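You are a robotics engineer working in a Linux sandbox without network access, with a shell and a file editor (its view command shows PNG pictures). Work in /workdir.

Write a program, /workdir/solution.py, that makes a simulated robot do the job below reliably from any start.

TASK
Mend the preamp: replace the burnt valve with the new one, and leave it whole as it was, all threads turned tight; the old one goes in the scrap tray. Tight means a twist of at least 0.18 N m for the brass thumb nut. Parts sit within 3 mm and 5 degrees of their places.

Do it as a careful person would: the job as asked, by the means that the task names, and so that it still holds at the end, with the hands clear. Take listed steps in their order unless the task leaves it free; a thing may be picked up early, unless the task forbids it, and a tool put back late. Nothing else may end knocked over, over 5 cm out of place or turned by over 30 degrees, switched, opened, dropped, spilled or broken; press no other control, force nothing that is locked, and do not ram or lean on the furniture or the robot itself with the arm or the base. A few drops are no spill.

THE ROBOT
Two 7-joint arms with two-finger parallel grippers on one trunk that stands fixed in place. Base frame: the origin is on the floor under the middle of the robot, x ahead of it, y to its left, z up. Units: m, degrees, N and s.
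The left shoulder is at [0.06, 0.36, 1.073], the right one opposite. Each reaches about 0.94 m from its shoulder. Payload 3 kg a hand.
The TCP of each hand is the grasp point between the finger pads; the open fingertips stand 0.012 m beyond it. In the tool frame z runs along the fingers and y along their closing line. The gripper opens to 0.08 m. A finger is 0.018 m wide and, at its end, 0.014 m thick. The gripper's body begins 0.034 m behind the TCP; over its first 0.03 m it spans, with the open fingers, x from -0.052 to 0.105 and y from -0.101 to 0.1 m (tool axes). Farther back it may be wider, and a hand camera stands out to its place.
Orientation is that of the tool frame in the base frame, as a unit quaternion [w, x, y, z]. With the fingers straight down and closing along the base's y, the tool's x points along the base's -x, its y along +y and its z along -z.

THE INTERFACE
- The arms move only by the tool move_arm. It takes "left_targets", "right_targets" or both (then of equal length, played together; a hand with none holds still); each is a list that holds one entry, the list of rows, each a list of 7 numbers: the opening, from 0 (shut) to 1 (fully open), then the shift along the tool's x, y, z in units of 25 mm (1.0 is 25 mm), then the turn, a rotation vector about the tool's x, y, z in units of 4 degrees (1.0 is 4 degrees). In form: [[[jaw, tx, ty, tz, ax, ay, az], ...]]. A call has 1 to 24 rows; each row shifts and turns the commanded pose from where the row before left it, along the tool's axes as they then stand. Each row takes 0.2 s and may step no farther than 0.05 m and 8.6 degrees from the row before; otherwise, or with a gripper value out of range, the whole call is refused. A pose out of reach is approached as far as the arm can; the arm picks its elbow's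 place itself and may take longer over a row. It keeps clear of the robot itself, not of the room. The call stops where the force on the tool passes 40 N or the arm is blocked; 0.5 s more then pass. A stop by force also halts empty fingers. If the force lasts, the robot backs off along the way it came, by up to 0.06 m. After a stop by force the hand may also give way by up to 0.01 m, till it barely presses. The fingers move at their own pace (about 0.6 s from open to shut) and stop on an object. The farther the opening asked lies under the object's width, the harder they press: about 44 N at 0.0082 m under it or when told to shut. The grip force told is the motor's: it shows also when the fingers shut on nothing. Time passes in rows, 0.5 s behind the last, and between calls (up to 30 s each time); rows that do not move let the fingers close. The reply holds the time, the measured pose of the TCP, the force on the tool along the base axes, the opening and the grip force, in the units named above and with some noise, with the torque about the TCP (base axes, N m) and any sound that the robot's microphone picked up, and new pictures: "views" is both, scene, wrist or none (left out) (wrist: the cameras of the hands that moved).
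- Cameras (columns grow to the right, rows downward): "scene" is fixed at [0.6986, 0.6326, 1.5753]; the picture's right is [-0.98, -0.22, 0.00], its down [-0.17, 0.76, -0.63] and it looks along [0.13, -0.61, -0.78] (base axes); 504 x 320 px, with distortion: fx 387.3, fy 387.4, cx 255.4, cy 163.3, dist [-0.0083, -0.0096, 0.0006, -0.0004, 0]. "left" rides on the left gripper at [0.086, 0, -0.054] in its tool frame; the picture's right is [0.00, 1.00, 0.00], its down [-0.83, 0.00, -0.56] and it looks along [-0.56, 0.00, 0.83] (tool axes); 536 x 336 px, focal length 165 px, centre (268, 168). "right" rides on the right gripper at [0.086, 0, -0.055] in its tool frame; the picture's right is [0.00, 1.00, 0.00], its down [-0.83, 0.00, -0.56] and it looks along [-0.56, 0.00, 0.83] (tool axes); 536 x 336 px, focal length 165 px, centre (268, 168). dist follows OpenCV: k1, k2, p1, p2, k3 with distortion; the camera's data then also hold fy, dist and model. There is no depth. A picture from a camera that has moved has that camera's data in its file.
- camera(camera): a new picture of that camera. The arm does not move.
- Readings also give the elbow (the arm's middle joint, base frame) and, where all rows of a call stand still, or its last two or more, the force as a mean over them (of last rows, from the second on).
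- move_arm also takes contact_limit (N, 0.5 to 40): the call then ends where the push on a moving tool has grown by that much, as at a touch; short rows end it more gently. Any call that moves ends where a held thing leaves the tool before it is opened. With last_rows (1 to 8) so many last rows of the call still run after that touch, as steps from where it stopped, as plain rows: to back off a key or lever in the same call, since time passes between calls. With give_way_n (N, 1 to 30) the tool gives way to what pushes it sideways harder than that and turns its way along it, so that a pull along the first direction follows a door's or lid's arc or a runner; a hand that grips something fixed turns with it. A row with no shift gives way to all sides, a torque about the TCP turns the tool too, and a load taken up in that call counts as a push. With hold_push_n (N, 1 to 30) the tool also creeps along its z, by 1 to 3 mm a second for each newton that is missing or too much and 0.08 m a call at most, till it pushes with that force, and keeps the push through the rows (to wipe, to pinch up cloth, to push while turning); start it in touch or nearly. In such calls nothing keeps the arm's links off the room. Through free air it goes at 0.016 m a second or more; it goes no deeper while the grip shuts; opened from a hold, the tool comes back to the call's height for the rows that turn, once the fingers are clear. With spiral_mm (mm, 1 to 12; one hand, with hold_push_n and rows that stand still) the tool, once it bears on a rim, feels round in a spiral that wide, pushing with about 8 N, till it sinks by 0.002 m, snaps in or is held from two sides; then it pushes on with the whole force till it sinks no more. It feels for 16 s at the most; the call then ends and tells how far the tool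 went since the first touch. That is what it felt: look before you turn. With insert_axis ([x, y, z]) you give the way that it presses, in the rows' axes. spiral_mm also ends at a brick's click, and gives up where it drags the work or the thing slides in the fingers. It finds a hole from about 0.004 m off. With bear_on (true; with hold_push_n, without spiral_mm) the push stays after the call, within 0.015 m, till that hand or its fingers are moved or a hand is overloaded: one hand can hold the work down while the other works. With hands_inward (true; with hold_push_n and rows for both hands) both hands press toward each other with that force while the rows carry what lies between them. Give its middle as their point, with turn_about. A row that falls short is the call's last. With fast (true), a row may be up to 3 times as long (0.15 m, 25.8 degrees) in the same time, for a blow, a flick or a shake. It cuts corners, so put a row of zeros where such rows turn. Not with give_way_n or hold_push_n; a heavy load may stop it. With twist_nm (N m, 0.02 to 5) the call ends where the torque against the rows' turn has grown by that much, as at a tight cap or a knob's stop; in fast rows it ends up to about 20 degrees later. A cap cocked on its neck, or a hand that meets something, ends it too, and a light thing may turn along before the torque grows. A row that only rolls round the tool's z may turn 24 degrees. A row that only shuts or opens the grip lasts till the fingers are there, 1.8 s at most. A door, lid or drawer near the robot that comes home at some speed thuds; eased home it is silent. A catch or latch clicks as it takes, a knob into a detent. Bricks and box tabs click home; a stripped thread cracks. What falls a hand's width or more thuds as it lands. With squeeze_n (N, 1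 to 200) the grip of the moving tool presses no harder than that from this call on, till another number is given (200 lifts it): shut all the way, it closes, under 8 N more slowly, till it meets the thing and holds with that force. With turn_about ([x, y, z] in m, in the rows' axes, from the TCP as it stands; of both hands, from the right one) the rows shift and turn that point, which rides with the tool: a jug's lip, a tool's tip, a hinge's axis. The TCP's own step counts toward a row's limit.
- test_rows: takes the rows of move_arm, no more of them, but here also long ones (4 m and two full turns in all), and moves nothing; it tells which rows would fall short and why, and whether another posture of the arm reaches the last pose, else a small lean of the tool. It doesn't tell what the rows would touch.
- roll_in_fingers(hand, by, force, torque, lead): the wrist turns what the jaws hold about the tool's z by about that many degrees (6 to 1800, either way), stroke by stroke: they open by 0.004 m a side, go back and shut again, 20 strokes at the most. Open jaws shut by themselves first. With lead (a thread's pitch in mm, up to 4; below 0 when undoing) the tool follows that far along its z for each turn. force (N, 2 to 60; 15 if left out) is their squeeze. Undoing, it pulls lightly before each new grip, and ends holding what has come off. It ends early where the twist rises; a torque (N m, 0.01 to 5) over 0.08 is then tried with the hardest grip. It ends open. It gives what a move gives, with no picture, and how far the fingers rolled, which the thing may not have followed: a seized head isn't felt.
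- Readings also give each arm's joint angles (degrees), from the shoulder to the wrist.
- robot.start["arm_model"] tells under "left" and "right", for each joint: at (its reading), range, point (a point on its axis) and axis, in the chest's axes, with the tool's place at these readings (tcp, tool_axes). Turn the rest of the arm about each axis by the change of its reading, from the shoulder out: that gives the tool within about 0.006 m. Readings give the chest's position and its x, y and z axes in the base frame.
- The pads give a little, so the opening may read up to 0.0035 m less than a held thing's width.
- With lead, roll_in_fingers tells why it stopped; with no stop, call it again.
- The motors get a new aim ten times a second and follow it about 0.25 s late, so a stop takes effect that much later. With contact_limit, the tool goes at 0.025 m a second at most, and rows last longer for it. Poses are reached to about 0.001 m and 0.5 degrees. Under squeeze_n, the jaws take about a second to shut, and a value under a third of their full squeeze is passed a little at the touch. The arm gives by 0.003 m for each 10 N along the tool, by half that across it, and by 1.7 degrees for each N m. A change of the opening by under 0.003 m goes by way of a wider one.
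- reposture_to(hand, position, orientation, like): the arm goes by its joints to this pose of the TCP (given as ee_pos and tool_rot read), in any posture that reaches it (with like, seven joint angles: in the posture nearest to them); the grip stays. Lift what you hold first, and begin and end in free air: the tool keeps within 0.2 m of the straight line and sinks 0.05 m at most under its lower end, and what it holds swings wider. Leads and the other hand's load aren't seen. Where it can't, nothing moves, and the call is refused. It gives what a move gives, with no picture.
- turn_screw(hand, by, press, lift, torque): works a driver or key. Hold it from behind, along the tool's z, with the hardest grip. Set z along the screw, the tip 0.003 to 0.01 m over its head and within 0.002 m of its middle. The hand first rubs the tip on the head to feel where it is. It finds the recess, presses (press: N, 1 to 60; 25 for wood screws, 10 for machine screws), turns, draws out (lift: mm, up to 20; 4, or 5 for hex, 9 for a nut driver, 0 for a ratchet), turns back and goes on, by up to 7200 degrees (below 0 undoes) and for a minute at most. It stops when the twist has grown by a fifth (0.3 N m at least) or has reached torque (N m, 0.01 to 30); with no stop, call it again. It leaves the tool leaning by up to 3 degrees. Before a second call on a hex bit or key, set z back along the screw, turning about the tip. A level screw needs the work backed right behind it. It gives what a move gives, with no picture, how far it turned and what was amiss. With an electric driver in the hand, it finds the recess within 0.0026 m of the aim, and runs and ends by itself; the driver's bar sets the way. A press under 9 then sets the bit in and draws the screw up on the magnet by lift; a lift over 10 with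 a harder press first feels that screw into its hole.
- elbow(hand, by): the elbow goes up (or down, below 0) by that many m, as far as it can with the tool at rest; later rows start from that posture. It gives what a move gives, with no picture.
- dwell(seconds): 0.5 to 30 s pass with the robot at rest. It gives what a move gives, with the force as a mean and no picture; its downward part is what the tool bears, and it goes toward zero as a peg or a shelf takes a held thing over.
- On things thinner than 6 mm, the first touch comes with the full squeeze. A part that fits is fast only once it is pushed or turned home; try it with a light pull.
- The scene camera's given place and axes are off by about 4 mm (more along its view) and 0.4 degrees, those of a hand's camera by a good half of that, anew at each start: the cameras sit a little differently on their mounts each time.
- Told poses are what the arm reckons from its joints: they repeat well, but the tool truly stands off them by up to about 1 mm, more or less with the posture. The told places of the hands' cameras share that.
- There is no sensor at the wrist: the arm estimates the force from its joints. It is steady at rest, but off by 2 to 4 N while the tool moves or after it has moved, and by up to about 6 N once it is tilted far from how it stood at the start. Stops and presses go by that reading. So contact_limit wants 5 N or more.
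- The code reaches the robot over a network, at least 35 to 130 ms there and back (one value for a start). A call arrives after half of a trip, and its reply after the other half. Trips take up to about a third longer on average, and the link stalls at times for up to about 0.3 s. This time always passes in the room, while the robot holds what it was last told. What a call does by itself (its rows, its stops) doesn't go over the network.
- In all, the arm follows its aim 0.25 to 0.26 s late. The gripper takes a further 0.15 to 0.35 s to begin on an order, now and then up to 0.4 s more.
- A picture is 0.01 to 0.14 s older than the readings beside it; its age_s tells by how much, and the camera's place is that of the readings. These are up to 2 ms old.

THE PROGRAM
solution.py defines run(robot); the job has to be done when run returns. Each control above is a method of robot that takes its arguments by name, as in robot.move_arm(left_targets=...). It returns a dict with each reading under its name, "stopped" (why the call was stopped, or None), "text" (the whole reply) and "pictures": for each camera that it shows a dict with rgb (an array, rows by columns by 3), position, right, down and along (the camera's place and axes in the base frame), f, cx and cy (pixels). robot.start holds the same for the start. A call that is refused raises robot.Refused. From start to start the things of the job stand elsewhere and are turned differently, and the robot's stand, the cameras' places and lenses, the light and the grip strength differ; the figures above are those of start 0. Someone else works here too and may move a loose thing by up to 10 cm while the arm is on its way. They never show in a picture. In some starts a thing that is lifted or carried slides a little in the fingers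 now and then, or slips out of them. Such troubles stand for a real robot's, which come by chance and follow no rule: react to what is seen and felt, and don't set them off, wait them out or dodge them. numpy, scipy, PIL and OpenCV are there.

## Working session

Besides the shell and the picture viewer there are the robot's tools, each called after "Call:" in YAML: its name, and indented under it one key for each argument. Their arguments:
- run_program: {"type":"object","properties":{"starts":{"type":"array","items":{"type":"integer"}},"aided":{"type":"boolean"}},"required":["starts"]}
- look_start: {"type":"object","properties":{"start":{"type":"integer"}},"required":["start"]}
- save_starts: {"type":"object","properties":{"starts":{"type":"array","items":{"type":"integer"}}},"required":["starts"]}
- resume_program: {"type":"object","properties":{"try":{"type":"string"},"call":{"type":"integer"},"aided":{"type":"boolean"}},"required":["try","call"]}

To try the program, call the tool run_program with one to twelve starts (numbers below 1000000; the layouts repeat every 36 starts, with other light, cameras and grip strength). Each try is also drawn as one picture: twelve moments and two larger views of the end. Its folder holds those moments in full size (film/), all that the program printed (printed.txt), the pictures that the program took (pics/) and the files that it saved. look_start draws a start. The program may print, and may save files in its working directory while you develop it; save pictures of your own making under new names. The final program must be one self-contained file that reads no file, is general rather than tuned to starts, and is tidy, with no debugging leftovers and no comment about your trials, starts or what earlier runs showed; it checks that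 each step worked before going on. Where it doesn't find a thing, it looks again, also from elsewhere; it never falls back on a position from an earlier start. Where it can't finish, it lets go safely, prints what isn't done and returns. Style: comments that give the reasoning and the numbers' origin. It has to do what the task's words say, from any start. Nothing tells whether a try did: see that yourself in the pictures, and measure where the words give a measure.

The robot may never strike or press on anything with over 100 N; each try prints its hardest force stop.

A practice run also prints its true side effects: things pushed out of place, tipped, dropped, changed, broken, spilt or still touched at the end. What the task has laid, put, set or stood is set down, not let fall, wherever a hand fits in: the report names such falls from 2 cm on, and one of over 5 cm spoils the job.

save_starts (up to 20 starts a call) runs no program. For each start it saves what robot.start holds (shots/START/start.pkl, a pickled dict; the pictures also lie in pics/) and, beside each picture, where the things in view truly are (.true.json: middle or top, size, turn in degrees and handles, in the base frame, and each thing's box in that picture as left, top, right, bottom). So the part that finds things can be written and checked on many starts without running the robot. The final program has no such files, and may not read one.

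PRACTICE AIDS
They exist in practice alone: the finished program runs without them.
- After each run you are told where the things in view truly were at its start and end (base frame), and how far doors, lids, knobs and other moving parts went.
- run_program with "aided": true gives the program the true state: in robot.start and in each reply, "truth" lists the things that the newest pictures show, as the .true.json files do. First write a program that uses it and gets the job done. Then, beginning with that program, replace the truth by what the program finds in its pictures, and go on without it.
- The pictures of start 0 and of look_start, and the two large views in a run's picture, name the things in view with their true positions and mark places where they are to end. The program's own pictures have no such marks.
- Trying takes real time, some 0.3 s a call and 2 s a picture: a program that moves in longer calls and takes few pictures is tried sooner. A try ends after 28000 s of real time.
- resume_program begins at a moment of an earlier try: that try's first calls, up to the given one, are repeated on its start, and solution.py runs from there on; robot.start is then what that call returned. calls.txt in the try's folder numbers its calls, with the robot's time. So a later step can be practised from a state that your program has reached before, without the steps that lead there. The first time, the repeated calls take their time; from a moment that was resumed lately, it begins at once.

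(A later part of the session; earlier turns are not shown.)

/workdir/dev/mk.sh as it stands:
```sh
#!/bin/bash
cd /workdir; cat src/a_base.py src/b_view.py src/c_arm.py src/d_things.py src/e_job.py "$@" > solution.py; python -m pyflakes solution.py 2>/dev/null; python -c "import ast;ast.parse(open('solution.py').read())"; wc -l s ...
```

```bash
cd /workdir && cat src/e_job.py src/f_run.py
```

```text
# ---------------------------------------------------------------- The job ----

class Job:
    def __init__(self, robot):
        self.left = Arm(robot, 'left', (0.58, 0.42, 1.0), 0)
        self.right = Arm(robot, 'right', (0.52, -0.4, 1.02), 15)  # Upright it would not reach all of the scrap tray.
        self.preamp = make_preamp()
        self.trays = self.spare_tray, self.scrap_tray = make_spare_tray(), make_scrap_tray()
        self.nuts, self.cage, self.can = [make_nut(1), make_nut(-1)], make_cage(), make_can()
        self.burnt, self.new = make_burnt_valve(), make_new_valve()
        self.parts = [*self.nuts, self.cage, self.can, self.burnt, self.new]  # Each covers the next.
        self.things = [self.preamp, *self.trays, *self.parts]
        for part in self.parts[:-1]:
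            part.sit(self.preamp, part.home)
        for nut in self.nuts:
            nut.engaged, nut.tight = THREAD, True
        self.new.sit(self.spare_tray, IN_RING)
        self.surveyed = False

    # ---- Moving among the things ----

    def tops(self, points, margin, skip):
        """For each point, the height of the highest thing within margin of it, as seen from above."""
        tops = np.full(points.shape[:-1], TABLE)
        for thing in self.things:
            if thing.place and thing is not skip:
                x, y, _ = np.moveaxis(thing.place.to_local(points), -1, 0)
                for front, back, right, left, top in thing.blocks:
                    near = (x > front - margin) & (x < back + margin) & (y > right - margin) & (y < left + margin)
                    tops[near] = np.maximum(tops[near], thing.place.point[2] + top)
        return tops

    def floor(self, arm, points, yaws, jaw, margin, skip=None):
        """For each pose, the lowest TCP height that keeps hand and load over everything within margin of them."""
        under = arm.underside(jaw)
        covered = np.stack([under @ spin(yaw).T for yaw in yaws]) + np.asarray(points)[:, None]
        return (self.tops(covered, margin, skip or arm.held) - under[:, 2]).max(1)

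    def travel(self, arm, point, yaw, jaw=None):
        """Goes over to point, or as near down to it as keeps the hand 15 mm or more from all things.

        An empty hand goes up, across and down. A load is carried just over whatever lies under it, so that it
        falls little if it slips: a valve would not survive 7 cm.
        """
        jaw = arm.jaw if jaw is None else jaw
        points, yaws = np.linspace(arm.aim, point, 40), np.linspace(arm.yaw, yaw, 40)
        floor = self.floor(arm, points, yaws, max(jaw, arm.jaw), 0.015) + 0.018
        levels = np.maximum(np.maximum(floor[:-1], floor[1:]), min(arm.aim[2], point[2]))
        if not arm.held:
            levels[:] = max(floor.max(), arm.aim[2], point[2])
        steps = [0, *(np.flatnonzero(np.diff(levels)) + 1), len(levels)]
        legs = [(at_height(points[k], levels[begin]), yaws[k], jaw if k else arm.jaw)
                for begin, end in zip(steps, steps[1:]) for k in (begin, end)]
        for leg in (*legs, (at_height(point, max(point[2], floor[-1])), yaw, jaw)):
            if np.linalg.norm(leg[0] - arm.aim) > 1e-4 or leg[1:] != (arm.yaw, arm.jaw):
                if arm.move(*leg, step=0.025):
                    raise Setback(f'the {arm.side} hand met something on its way')

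    def roomy_pose(self, arm, poses, jaw, skip=None):
        """The first of these (point, yaw) poses with room for the hand, or None; less room will do if need be."""
        poses = [pose for pose in poses if arm.reaches(*pose, arm.lean)]
        for margin in (0.025, 0.015, 0.009, 0.005) if poses else ():
            points, yaws = map(np.array, zip(*poses))
            free = self.floor(arm, points, yaws, jaw, margin, skip) < points[:, 2] - 0.001
            if free.any():
                return poses[free.argmax()]
        return None

    def rest(self, arm):
        self.travel(arm, arm.rest, 0)

    def ground(self, points):
        """The height on which a loose part would stand at each of these points."""
        x, y, _ = self.preamp.place.to_local(points).T
        return np.where((x > -0.041) & (x < 0.108) & (y > -0.145) & (y < 0.105), DECK, TABLE)

    # ---- Finding the things ----

    def find(self, thing, view, centre, reach, in_passing=False):
        """A thing's place by a picture, or None.

        One that stood upright is first tried where it was. Else it is sought within reach of centre, and if it
        may have fallen, in all its ways of resting. Only plain proof moves a thing that is seen in passing.
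        """
        last = thing.place
        upright = last is None or last.tilt == 0
        fits = []
        for outline in thing.outlines[:1] if upright else thing.outlines:
            fits += [fit for fit in ([outline.fit(view, last)] if last else []) if fit[0] >= outline.sure]
            if upright and fits:
                break
            grid = table_grid(outline.step)
            grid = grid[(apart(grid, centre) < reach) & (apart(grid, last.point) < 0.11 if in_passing else True)]
            grid[:, 2] = DECK if thing is self.preamp else TABLE if thing in self.trays else self.ground(grid)
            for guess in outline.scan(view, grid[view.sees(grid)]):
                share, place = outline.fit(view, guess)
                if share >= max(outline.sure, 0.8 * in_passing) and not self.is_mistaken(thing, place, view):
                    fits.append((share, place))
        place = max(fits, key=lambda fit: fit[0])[1] if fits else None
        if place and last and not place.tilt % 180:
            # Of the yaws that look alike, it has most likely kept the one nearest to what it had.
            place.yaw = last.yaw + (wrap(place.yaw - last.yaw, thing.period) if thing.period else 0)
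        if place and thing in self.nuts and place.point[2] > TABLE:
            place.tilt = None  # Brass mirrors the red deck, which blurs its outline too much to tell how it lies.
        return place

    def is_mistaken(self, part, place, view):
        """Whether the line of sight through a part at this place meets another thing, which is then what was seen."""
        if not isinstance(part, Part):
            return False
        sight = place.point + (part.width / 2 if place.tilt else part.waist) * UP - view.origin
        line_of_sight = view.origin + np.linspace(0, (place.point[2] + 0.007 - view.origin[2]) / sight[2] * sight, 100)
        return (self.tops(line_of_sight, 0, part) > line_of_sight[:, 2]).any()

    def look_for(self, arm, wanted=None):
        """Takes a picture and notes where wanted stands, and any loose thing in view that has been moved.

        Tells whether wanted was seen.
        """
        view = arm.look()
        reach = 1.2 * (view.origin[2] - TABLE)  # Farther out the view is too flat.
        for thing in self.things:
            if thing is not wanted and thing.spot and thing.spot.tilt == 0:
                # A passing glance is less exact than a close look, so a small shift is not believed.
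                place = self.find(thing, view, arm.aim, reach, in_passing=True)
                if place and apart(place.point, thing.spot.point) > 0.02:
                    thing.stand(place)
        place = wanted and self.find(wanted, view, arm.aim, reach)
        if place:
            wanted.stand(place)
        return place is not None

    def search(self, arm, thing):
        """Goes from lookout to lookout, the nearest to a thing's last place first; yields when it seems in sight.

        A second round, with the hand turned, looks behind things and allows for its having been knocked over.
        """
        last = thing.place
        lookouts = [np.array([x, y, 0.91]) for x in (0.61, 0.73, 0.85) for y in np.arange(-0.35, 0.66, 0.125)]
        lookouts.sort(key=lambda point: apart(point, last.point if last else arm.aim))
        for yaw in (0, -120):
            for point in (point for point in lookouts if arm.reaches(point, yaw, arm.lean)):
                self.travel(arm, point, yaw)
                if self.look_for(arm, thing):
                    yield
                    thing.stand(last)
            last = last and Place(last.point, last.yaw, None)
            thing.stand(last)
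        raise Setback(f'the {thing.name} was not found')

    def locate(self, arm, thing, viewpoint):
        """Looks at a thing from close by until it stands as it was last seen. If it is not there, a search goes on."""
        search = self.search(arm, thing)
        for _ in range(10):
            before = thing.place
            self.travel(arm, *viewpoint())
            if not self.look_for(arm, thing):
                next(search)
            elif apart(before.point, thing.place.point) < 0.006:
                return
        raise Setback(f'the {thing.name} does not keep its place')

    def locate_preamp(self, jaw=None):
        """From over the socket three edges of the deck show, and none of its red sides."""
        preamp = self.preamp
        self.locate(self.left, preamp, lambda: (at_height(preamp.place.point, 0.85), preamp.place.yaw, jaw))

    def discover(self, arm, y, *things):
        """The first look at things, from high over that part of the table."""
        self.travel(arm, np.array([0.72, y, 0.98]), 0, 0.08)
        for thing in things:
            if not self.look_for(arm, thing):
                next(self.search(arm, thing))

    def survey(self):
        """Finds the preamp and the trays, and calibrates the left hand's camera on the preamp's deck."""
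        self.discover(self.right, -0.2, self.scrap_tray)
        self.rest(self.right)
        self.discover(self.left, 0.15, self.preamp, self.spare_tray)
        self.locate_preamp()
        arm, place, views = self.left, self.preamp.place, [self.left.look()]
        for turn in (60, 0, -90, -150):
            arm.move(at_height(place.point, 0.94), place.yaw + turn)
            views.append(arm.look())
        mount_error, miss = calibrate(views, self.preamp.outlines[0], place)
        if miss > 0.8:
            raise Setback('the views of the preamp do not agree')
        arm.mount_error, self.surveyed = mount_error, True

    # ---- Picking up and setting down ----

    def plan_grasp(self, arm, part):
        """The pose in which to grip a part, or None. Sets the hand's lean for it.

        The cage is gripped across its flanges, a lying part across its axis; the hand turns as little as can be.
        At the foot of a wall it has to lean away from that, and to take the part a little off its middle.
        """
        place = part.place
        yaws = place.yaw + np.arange(-360, 361, 180 if part.period or part.tilt in (50, 90) else 10)
        yaws = sorted(yaws[(yaws > -150) & (yaws < HIGHEST_YAW)], key=lambda yaw: abs(yaw - wrap(place.yaw, 60)))
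        for arm.lean, aside in ((arm.usual_lean, 0), (20, -0.005), (-25, 0.005)):
            poses = [(place.point + spin(yaw) @ [aside, 0, part.grip], yaw) for yaw in yaws]
            pose = self.roomy_pose(arm, poses, part.opening, part)
            if pose:
                return pose
        return None

    def locate_part(self, arm, part):
        """Looks from over the grasp, where nothing is in the camera's way."""
        def viewpoint():
            point, yaw = self.plan_grasp(arm, part) or (part.place.point + part.grip * UP, 0)
            arm.lean = arm.usual_lean if arm.reaches(point + 0.07 * UP, yaw, arm.usual_lean) else 20
            return point + 0.07 * UP, yaw, part.opening

        if part.holder is self.preamp:
            self.locate_preamp(part.opening)
        else:
            self.locate(arm, part.holder or part, viewpoint)

    def close_on(self, arm, part, point, yaw, opening):
        self.travel(arm, point, yaw, opening)
        if arm.approach(point):
            raise Setback(f'the fingers met something on the way to the {part.name}')
        arm.move(jaw=0)
        if not (0.5 if part.tilt is None else 0.85) * part.width < arm.gap < part.width + 0.004:
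            arm.move(jaw=opening)
            part.stand(part.place)  # It is not on its seat, if it had one, and must be sought by its own look.
            raise Setback(f'the fingers missed the {part.name}')

    def pick(self, arm, part):
        self.locate_part(arm, part)
        point, yaw = needed(self.plan_grasp(arm, part))
        self.close_on(arm, part, point, yaw, part.opening)
        arm.held, arm.held_yaw = part, part.place.yaw - yaw
        # Slowly till it is clear of its seat: a quick lift swings by a few mm, which would jam it there.
        if arm.move(point + 0.02 * UP, step=0.003, contact_limit=30):
            arm.move(point, step=0.003)
            arm.held = None
            arm.move(jaw=part.opening)
            raise Setback(f'the {part.name} is stuck')
        part.stand(None)

    def release(self, arm, foot):
        part, arm.held = arm.held, None
        part.stand(Place(at_height(arm.position, foot), arm.yaw + arm.held_yaw, part.tilt))
        arm.move(jaw=part.opening)
        arm.lean = arm.usual_lean

    def set_down(self, arm, point, yaw):
        """Feels the last 2 cm of the way down, as the part may have slid in the fingers, and lets go once it stands."""
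        part = arm.held
        self.travel(arm, point, yaw)
        arm.move(point + 0.02 * UP, step=0.02)
        if not arm.touch_down(point[2] - 0.012):
            raise Setback(f'the {part.name} found nothing to stand on')
        self.release(arm, point[2] - part.grip)

    def park(self, arm):
        """Stands the held part on a free patch of the table, after a look that nothing has been moved there."""
        part = arm.held
        spots = [np.array([x, y, TABLE + part.grip]) for x in np.arange(0.62, 0.75, 0.025)
                 for y in np.arange(-0.2, 0.6, 0.025)]
        poses = [(spot, 0) for spot in sorted(spots, key=lambda spot: apart(spot, part.parking))]
        self.travel(arm, needed(self.roomy_pose(arm, poses, part.opening))[0] + 0.03 * UP, 0)
        self.look_for(arm)
        self.set_down(arm, *needed(self.roomy_pose(arm, poses, part.opening)))

    def take_off(self, part):
        if part.engaged:
            self.unscrew(part)
        else:
            self.pick(self.left, part)
        self.park(self.left)

    def gather(self, part):
        """Takes a fallen part off the deck or, while the hand has no room for that, the parts that stand beside it."""
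        self.locate_part(self.left, part)
        if part in self.nuts and apart(part.place.point, self.preamp.place.to_base(part.home)) < 0.008:
            part.sit(self.preamp, part.home)
            part.engaged = 1  # It is on its stud, and perhaps on its thread.
        elif self.fitted() and not self.plan_grasp(self.left, part):
            part = self.fitted()[0]
        self.left.lean = 0
        self.take_off(part)

    def is_scrapped(self):
        """Whether the burnt valve is inside the scrap tray, by a look at the tray from where all its rim shows."""
        tray = self.scrap_tray
        self.locate(self.right, tray, lambda: (tray.place.point + 0.16 * UP, 0))
        seat = tray.place.to_local(self.burnt.place.point)
        if abs(seat[0]) < 0.04 and abs(seat[1]) < 0.055:
            self.burnt.sit(tray, seat)
        return self.burnt.holder is tray

    def scrap(self, part):
        """The scrap tray is out of the left arm's reach, so the right one fetches the valve from the table."""
        arm, tray = self.right, self.scrap_tray
        self.rest(self.left)
        if self.is_scrapped():
            return  # It has slipped from the fingers into the tray.
        self.pick(arm, part)
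        self.travel(arm, tray.place.point + 0.085 * UP, 0)
        self.look_for(arm)
        shifts = [(x, y, 0.004 + part.grip) for x in (-0.025, 0, 0.025) for y in (-0.03, -0.015, 0, 0.015, 0.03)]
        poses = [(tray.place.to_base(shift), yaw) for shift in sorted(shifts, key=np.linalg.norm)
                 for yaw in sorted(range(-60, 91, 15), key=abs)]
        self.set_down(arm, *needed(self.roomy_pose(arm, poses, part.opening)))
        if not self.is_scrapped():
            raise Setback('the burnt valve missed the scrap tray')

    def raise_up(self, part):
        """Turns the fallen part in the hand toward upright, on the free left end of the table.

        It is laid down there, gripped anew with the hand leaning one way and put back with the hand leaning the other.
        That turns it by up to 77 degrees, and from the last 13 it settles on its foot by itself.
        """
        arm, (most, least) = self.left, RIGHTING
        others = np.array([thing.place.point for thing in self.things if thing.place])
        point = max((np.array([x, 0.56, TABLE + part.grip]) for x in (0.66, 0.72, 0.78)),
                    key=lambda point: min(apart(others, point).min(), 0.16))
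        self.set_down(arm, point, 90 if abs(wrap(arm.held_yaw)) < 90 else -90)
        self.travel(arm, point + 0.04 * UP, 90)
        arm.lean = min(least + part.tilt, most)
        arm.move()
        part.stand(Place(part.place.point, 90, None))
        if not arm.approach(point):
            arm.move(jaw=0)
            arm.move(point + 0.025 * UP, step=0.005)
            arm.lean = least
            arm.move()
            arm.touch_down(TABLE + 0.012)
            arm.move(jaw=part.opening)
        arm.move(point + 0.07 * UP, step=0.01)
        arm.lean = 0

    def fetch(self, part):
        """Takes up a part so that it is upright and straight in the hand."""
        arm = self.left
        for _ in range(6):
            self.pick(arm, part)
            if arm.lean:
                self.park(arm)
            elif part.tilt:
                self.raise_up(part)
            else:
                return
        raise Setback(f'the {part.name} does not stand up')

    # ---- Fitting ----

    def lower_onto_seat(self, part, yaw, feel_round):
        """Brings the held part down on its seat, feeling for that if it lands on the lip. Tells how high it stands."""
        arm = self.left
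        seat = self.preamp.place.to_base(part.home) + part.grip * UP
        self.travel(arm, seat, yaw)
        if not arm.approach(seat + (part.lip + 0.008) * UP):
            arm.touch_down(seat[2] - 0.008)
        if feel_round or arm.position[2] - seat[2] > 0.55 * part.lip:
            arm.press(part.push, spiral_mm=4.5)
        else:
            arm.press(part.push)
        return arm.position[2] - seat[2]

    def fit(self, part):
        """Valve and can snap as they go home; the cage only comes to stand on the deck."""
        arm = self.left
        self.fetch(part)
        for attempt in range(2):
            self.locate_preamp()
            arm.sounds.clear()
            yaw = self.preamp.place.yaw - arm.held_yaw
            height = self.lower_onto_seat(part, yaw if abs(yaw) < HIGHEST_YAW else wrap(yaw, 180), attempt > 0)
            if abs(height) < 0.5 * part.lip if part is self.cage else arm.sounds[-1:] == ['snap']:
                self.release(arm, DECK)
                part.sit(self.preamp, part.home)
                return
            arm.move(arm.aim + 0.016 * UP, step=0.003)
        raise Setback(f'the {part.name} does not go home')

    # ---- The nuts ----

    def window(self, nut):
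        """The yaws between which the hand turns a nut: one flat apart, so that each stroke grips the next flats.

        More than 32 degrees off square the hand meets the cage. Where the wrist's range cuts the window short,
        the closing fingers turn the nut the rest of the way.
        """
        square_on = self.preamp.place.yaw - 90 * np.sign(nut.home[1])
        high = min(square_on + FLAT / 2, HIGHEST_YAW)
        return max(high - FLAT, square_on - 32), high

    def grip_nut(self, nut):
        """Grips a nut on its stud, coming down square to the cage where there is most room. Gives its window."""
        self.locate_preamp(0.036)
        low, high = self.window(nut)
        yaw = min(self.preamp.place.yaw - 90 * np.sign(nut.home[1]), high)
        self.close_on(self.left, nut, nut.place.point + nut.grip * UP, yaw, 0.036)
        return low, high

    def regrip(self, begin, end):
        """Waypoints that open the fingers clear of a nut's corners, swing them back and shut them again."""
        point = self.left.aim
        return [(0.031, point, yaw) for yaw in np.linspace(end, begin, 3)] + [(0, point, begin)]

    def turn(self, nut, begin, end, flats):
        """Turns a nut by strokes from one yaw to the other; the hand stands at the latter and ends there, shut."""
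        arm = self.left
        for done in range(0, flats, 3):
            # The last row only lets the wrist catch up before the fingers open.
            stroke = self.regrip(begin, end) + [(0, arm.aim, yaw) for yaw in ((begin + end) / 2, end, end)]
            strokes = min(3, flats - done)
            if arm.play(stroke * strokes) or abs(arm.gap - nut.width) > 0.004:
                raise Setback(f'the fingers lost the {nut.name}')
            nut.engaged = max(nut.engaged + (strokes if begin > end else -strokes), 1)

    def lifts_off(self, nut):
        """Pulls lightly on the gripped nut. If its thread holds it, the hand comes back."""
        arm, point = self.left, self.left.aim
        arm.held, arm.held_yaw = nut, 0.0
        if not arm.move(point + 0.01 * UP, step=0.001, contact_limit=6):
            nut.stand(None)
            return True
        arm.held = None
        nut.sit(self.preamp, nut.home)
        arm.move(point, step=0.002)
        return False

    def unscrew(self, nut):
        """Ends with the nut in the hand."""
        low, high = self.grip_nut(nut)
        nut.tight = False
        self.left.move(yaw=high, turn=4)
        self.turn(nut, low, high, nut.engaged)
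        for _ in range(THREAD // 3):
            if self.lifts_off(nut):
                return
            self.turn(nut, low, high, 3)
        raise Setback(f'the {nut.name} does not come off')

    def aim_at_stud(self, nut):
        """Brings the held nut over its stud and corrects the preamp's place by a look at that.

        A look from over the socket would take the nut above the cage, from where it could fall out of reach.
        """
        arm, stud = self.left, make_stud()
        stud.stand(Place(at_height(self.preamp.place.to_base(nut.home), DECK)))
        self.travel(arm, stud.place.point + 0.057 * UP, self.window(nut)[1])
        place = self.find(stud, arm.look(), stud.place.point, 0.008)
        if not place:
            raise Setback('a stud is not where it was')
        self.preamp.place.point += place.point - stud.place.point

    def start_thread(self, nut):
        """Sets the nut on its stud and gives it a first stroke, after which it must hold against a pull."""
        self.locate_preamp()
        self.fetch(nut)
        low, high = self.window(nut)
        for attempt in range(3):
            self.aim_at_stud(nut)
            if self.lower_onto_seat(nut, high, attempt > 0) < 0.5 * nut.lip + 0.002 * attempt:
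                self.left.move(yaw=low, turn=6)
                if not self.lifts_off(nut):
                    nut.engaged = 1
                    return self.left.move(jaw=0.036)
        raise Setback(f'the {nut.name} does not take its thread')

    def stands_fast(self, low, high):
        """A slow tightening stroke. Tells whether the nut stood fast and forced the fingers over its corners.

        The twist that the arm reports is too noisy for 0.18 N m, but the opening is exact: it stays the same while
        the nut follows, and changes by 0.8 mm or more if it does not. To spread fingers that press with 32 N or
        more on flats 10 mm long takes over 0.3 N m.
        """
        arm, gaps = self.left, []
        arm.play(self.regrip(high, low))
        for yaw in np.linspace(high, low, 4)[1:]:
            if arm.move(yaw=yaw, turn=5):
                raise Setback('the hand met something while tightening a nut')
            gaps.append(arm.gap)
        return np.ptp(gaps) > 0.0005

    def screw_on(self, nut):
        arm = self.left
        if not nut.engaged:
            self.start_thread(nut)
        low, high = self.grip_nut(nut)
        arm.move(yaw=low, turn=4)
        self.turn(nut, high, low, THREAD - nut.engaged)
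        in_a_row = 0
        for _ in range(THREAD):
            # Once may be the fingers settling from the corners onto the flats.
            in_a_row = in_a_row + 1 if self.stands_fast(low, high) else 0
            if in_a_row == 3:
                nut.tight = True
                return arm.move(jaw=0.036)
        nut.stand(nut.place)
        raise Setback(f'the {nut.name} does not get tight')

    # ---- Setbacks ----

    def follow_fall(self, arm):
        """Finds the part that has slipped out of the fingers. Right over a seat it has most likely dropped back."""
        part = arm.dropped
        arm.move(jaw=part.opening)
        arm.lean = arm.usual_lean
        home = self.preamp.place.to_base(part.home)
        foot = home if apart(arm.position, home) < 0.012 else at_height(arm.position, self.ground(arm.position))
        part.stand(Place(foot, arm.yaw + arm.held_yaw, None))
        if part is self.new and apart(foot, self.spare_tray.place.point) < 0.012:
            part.sit(self.spare_tray, IN_RING)
        else:
            self.locate_part(arm, part)
        arm.dropped = None

    def recover(self):
        """Empties the hands: a held part is stood on the table, so that the next try grips it anew."""
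        for arm in (self.right, self.left):
            if arm.dropped:
                self.follow_fall(arm)
            elif arm.held:
                part = arm.held
                self.park(arm)
                part.place.tilt = None  # Perhaps it was not upright after all.
            elif arm.jaw == 0:
                arm.move(jaw=min(arm.gap + 0.01, 0.08))
            arm.lean = arm.usual_lean
        self.rest(self.right)

    # ---- The whole job ----

    def fitted(self):
        return [part for part in self.parts if part.holder is self.preamp]

    def steps(self):
        """What is left to do, as (name, action). It follows from where the parts are, and so takes in any setback."""
        def each(wording, action, parts):
            return [(wording.format(part.name), partial(action, part)) for part in parts]

        coming_off = self.fitted() if self.burnt.holder is self.preamp else []
        staying = [part for part in self.fitted() if part not in coming_off]
        on_deck = [part for part in self.parts if part.spot and part.spot.point[2] > DECK - 0.01]
        scrap = [] if self.burnt.holder is self.scrap_tray else [self.burnt]
        missing = [part for part in (self.new, self.can, self.cage) if part not in staying]
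        # The right nut goes first: it has less room, and if it falls there the cage may have to come off again.
        slack = [nut for nut in self.nuts[::-1] if not (nut in staying and nut.tight)]
        return [*([] if self.surveyed else [('find the preamp and the trays', self.survey)]),
                *each('take the fallen {} off the deck', self.gather, on_deck),
                *each('take off the {}', self.take_off, coming_off),
                *each('put the {} in the scrap tray', self.scrap, scrap),
                *each('fit the {}', self.fit, missing),
                *each('screw on the {}', self.screw_on, slack)]

    def attempt(self, action):
        try:
            action()
        except Exception as setback:  # Whatever went wrong, the hands must still be emptied.
            print(f'Setback: {setback}.')
            return False
        return True

    def next_step(self):
        self.recover()
        for _, action in self.steps()[:1]:
            action()

    def clear_hands(self):
        self.recover()
        self.rest(self.left)

    def do(self):
        """Goes on till nothing is left, six setbacks come in a row or it has taken five times the usual 12 steps."""
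        in_a_row = 0
        for _ in range(60):
            in_a_row = 0 if self.attempt(self.next_step) else in_a_row + 1
            if in_a_row == 6 or not self.steps():
                break
        for _ in range(3):
            if self.attempt(self.clear_hands):
                break
        left_to_do = '; '.join(name for name, _ in self.steps())
        print(f'Not done: {left_to_do}.' if left_to_do else 'The preamp is mended.')


def run(robot):
    Job(robot).do()
```

```bash
cd /workdir && cat dev/w_log.py dev/w_vis.py dev/sum.py dev/lg.sh; dev/mk.sh dev/w_log.py dev/w_vis.py
```

```text
import pickle
np.set_printoptions(suppress=True, linewidth=200, precision=4)
LOG = open('log.txt', 'w')
def log(*a): print(*a, file=LOG, flush=True)
def brief(truth, names=None):
    return ' '.join(f"{t['name'].split()[-2][:5]}{t['name'].split()[-1][:5]}{t.get('centre', t.get('top'))}y{t.get('yaw')}t{t.get('tilt')}".replace(', ', ',') if ' ' in t['name'] else f"{t['name']}{t['centre']}y{t['yaw']}t{t['tilt']}".replace(', ', ',') for t in truth if 'knob' not in t['name'] and 'plug' not in t['name'] and (not names or t['name'] in names))
class Spy:
    def __init__(s, robot): s.r, s.start, s.Refused, s.n, s.t, s.truth = robot, robot.start, robot.Refused, 0, 0, None
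    def move_arm(s, **kw):
        r = s.r.move_arm(**kw); s.n += 1; s.t = r['t']; k = 'left_' if 'left_targets' in kw else 'right_'
        w, x, y, z = r[k + 'tool_rot']; R = Rotation.from_quat([x, y, z, w]).as_matrix()
        log(f"  {s.n} t{r['t']:.0f} {k[0]} n{len(kw[k + 'targets'][0])}", {a: b for a, b in kw.items() if 'targets' not in a} or '', np.array(r[k + 'ee_pos']), f"y{wrap(bearing(R[:, 1]) - 90):.1f} g{r[k + 'finger_gap']}/{r[k + 'gripper_force']:.0f} F{r[k + 'force']} Tz{r[k + 'torque'][2]}", (r['stopped'] or '')[:110], r.get('heard') or '', 'd' + str(np.round((np.array(r[k + 'ee_pos']) - getattr(s.job, k[:-1]).aim) * 1000, 1)))
        return r
    def camera(s, **kw):
        r = s.r.camera(**kw); s.last = r['pictures']; s.n += 1; s.truth = r.get('truth')
        if s.truth: log(f'  {s.n} TRUE', brief(s.truth))
        return r
    def __getattr__(s, name):
        def call(**kw):
            s.n += 1; r = getattr(s.r, name)(**kw); log(f'  {s.n} {name}', kw, r.get('stopped')); return r
        return call
def true_place(thing, truth):
    found = [t for t in truth or [] if t['name'] == thing.name]
    if not found: return None
    t = min(found, key=lambda t: apart(t.get('centre', t.get('top')), thing.place.point)) if thing.place else found[0]
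    c, yaw = np.array(t.get('centre', t.get('top'))), t['yaw'] + 90
    if thing.name == 'preamp': return Place(at_height(c - spin(yaw) @ [0.033, -0.02, 0], DECK), wrap(yaw))
    if thing.period and thing.place: yaw = thing.place.yaw + wrap(yaw - thing.place.yaw, thing.period)
    elif thing.place: yaw = thing.place.yaw
    return Place(at_height(c, TABLE), wrap(yaw))
SHOTS = []
class Logged(Job):
    def __init__(s, robot):
        s.spy = Spy(robot); s.spy.job = s; super().__init__(s.spy)
        for n in s.nuts: n.name = 'brass thumb nut'
    def attempt(s, action):
        def logged():
            try: action()
            except Exception as e:
                import traceback; log('== SETBACK', s.spy.n, e); print('n', s.spy.n, end=' ')
                if not isinstance(e, Setback): traceback.print_exc(); print(traceback.format_exc())
                raise
        log('==', [n for n, _ in s.steps()[:1]], s.spy.n, s.spy.t); return super().attempt(logged)
    def keep(s, arm, thing, view):
        with open('shots.pkl', 'ab') as f:
            pickle.dump(dict(n=s.spy.n, picture=view.picture, last_row=view.last_row, mount=arm.mount_error, name=thing.name, truth=s.spy.truth, side=arm.side, held=arm.held and arm.held.name, tcp=arm.position, axes=arm.axes, jaw=arm.gap,
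                             prior=thing.place and (thing.place.point, thing.place.yaw)), f)
CPU = [0, 0]
class Seen(Logged):
    def find(s, thing, view, centre, reach, in_passing=False):
        import time; t0 = time.process_time()
        place = super().find(thing, view, centre, reach, in_passing); wanted = not in_passing; CPU[wanted] += time.process_time() - t0
        true = true_place(thing, s.spy.truth)
        if thing.name == 'stud' and (P := true_place(s.preamp, s.spy.truth)): true = Place(P.to_base((0, np.sign(P.to_local(thing.place.point)[1]) * STUD, 0)))
        if wanted or place and apart(place.point, thing.place.point) > .02:
            if wanted or place: s.keep(s.left if view.picture is s.spy.last.get('left') else s.right, thing, view)
            e = f'err{np.round((place.point - true.point)[:2] * 1000, 1)} dy{wrap(place.yaw - true.yaw, thing.period or 1):.1f}' if place and true else ''
            log(f'  {s.spy.n} SEE' if wanted else f'  {s.spy.n} glance', thing.name, place and (place.point, round(place.yaw, 1), place.tilt, float(round(max(o.fit(view, place)[0] for o in thing.outlines if place.tilt in (None, o.tilt)), 2))), e, f'cpu{time.process_time() - t0:.1f}')
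        if place and thing.place and apart(place.point, thing.place.point) > .02: print(f'MOVED {thing.name} {thing.place.point} -> {place.point} n{s.spy.n} wanted={wanted} true {true and true.point}')
        return place
    def recover(s):
        d = [(a, a.dropped) for a in (s.left, s.right) if a.dropped]
        for a, part in d:
            s.spy.camera(camera='scene'); print('DROP', part.name, 'n', s.spy.n, 'hand', a.position, brief(s.spy.truth or [], [part.name]))
        Job.recover(s)
def run(robot):
    job = Seen(robot)
    try: job.do()
    finally: job.spy.camera(camera='scene'); print('t', job.spy.t, 'calls', job.spy.n, 'cpu', np.round(CPU))
import sys,re,glob
for d in sorted(glob.glob(f'/workdir/runs/{sys.argv[1]}*')):
    L=open(d+'/log.txt').read().split('\n'); print(d.split('/')[-1])
    if 's' in sys.argv[2]:
        o=[]
        for l in L:
            m=re.match(r'\s+(\d+) (SEE|glance) (.*?) (None|\(array.*, ([\w.()]+)\)) ?(err\[(.*)\] dy(\S+))? ?cpu(\S+)',l)
            if m: o.append(f"{m[3].split()[-1][:3]}{'!' if m[2]=='glance' else ''}:"+('NONE' if m[4]=='None' else re.sub(r'[^\d.]|np.float64','',m[5].replace('np.float64',''))[1:]+'('+','.join((m[7] or '').split())+')'))
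        print('  ',' '.join(o))
    if 't' in sys.argv[2]:
        o=[]
        for l in L:
            if l.startswith('== screw'): o.append('\n  ')
            m=re.search(r"twist_nm': ([\d.]+)}.* y(\S+) g(\S+)/(\d+) .* Tz(\S+) (stopped in row (\d+))?",l)
            if m: o.append(f"{m[1][1:]}:{float(m[2]):.0f}/{float(m[3])*1000:.1f}/{m[5]}{'*' if m[6] else ''}")
        print('  ',m and m[4] or '',' '.join(o))
    if 'f' in sys.argv[2]:
        for i,l in enumerate(L):
            if 'hold_push_n' in l:
                z=lambda x:re.search(r'\[\s*(\S+)\s+(\S+)\s+([\d.]+)\s*\] y',x).groups()
                a,b=z(L[i-1]),z(l); print(f"   {l.split()[0]} push{re.search(r'push_n.: (\d+)',l)[1]}{' SPIRAL' if 'spiral' in l else ''} z{a[2]}->{b[2]} dxy{1000*(float(b[0])-float(a[0])):.1f},{1000*(float(b[1])-float(a[1])):.1f} {'snap' if 'snap' in l+L[i-1] else ''}",end=' |')
        print()
#!/bin/bash
# lg.sh run from to [names regex for TRUE lines]
awk -v a=$2 -v b=$3 '($1=="=="&&on)||($1+0>=a&&$1+0<=b){print; on=1} $1+0>b{exit}' /workdir/runs/$1/log.txt | python3 -c "
import sys,re
pat=sys.argv[1]
for l in sys.stdin:
    l=l.strip()
    if ' TRUE ' in l:
        w=l.split(); l=' '.join(w[:2]+[x for x in w[2:] if re.search(pat,x)])
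    l=re.sub(r'stopped in row (\d+) of (\d+)[^:]*: ',r'STOP\1/\2 ',l); l=l.replace('the force on the tool changed by as much as was asked','touch').split('; the commanded')[0]
    l=l.replace(\"'contact_limit'\",'cl').replace(\"'hold_push_n'\",'hp').replace(\"'spiral_mm'\",'sp').replace(\"'twist_nm'\",'tw').replace(', ',',').replace('  ',' '); l=re.sub(r'(?<![0-9])0\.','.',l); l=re.sub(r'stopped in row (\d+) .(left|right) hand.: ',r'STOP\1 ',l)
    print(l[:190])
" "${4:-.}"
1273 solution.py
```

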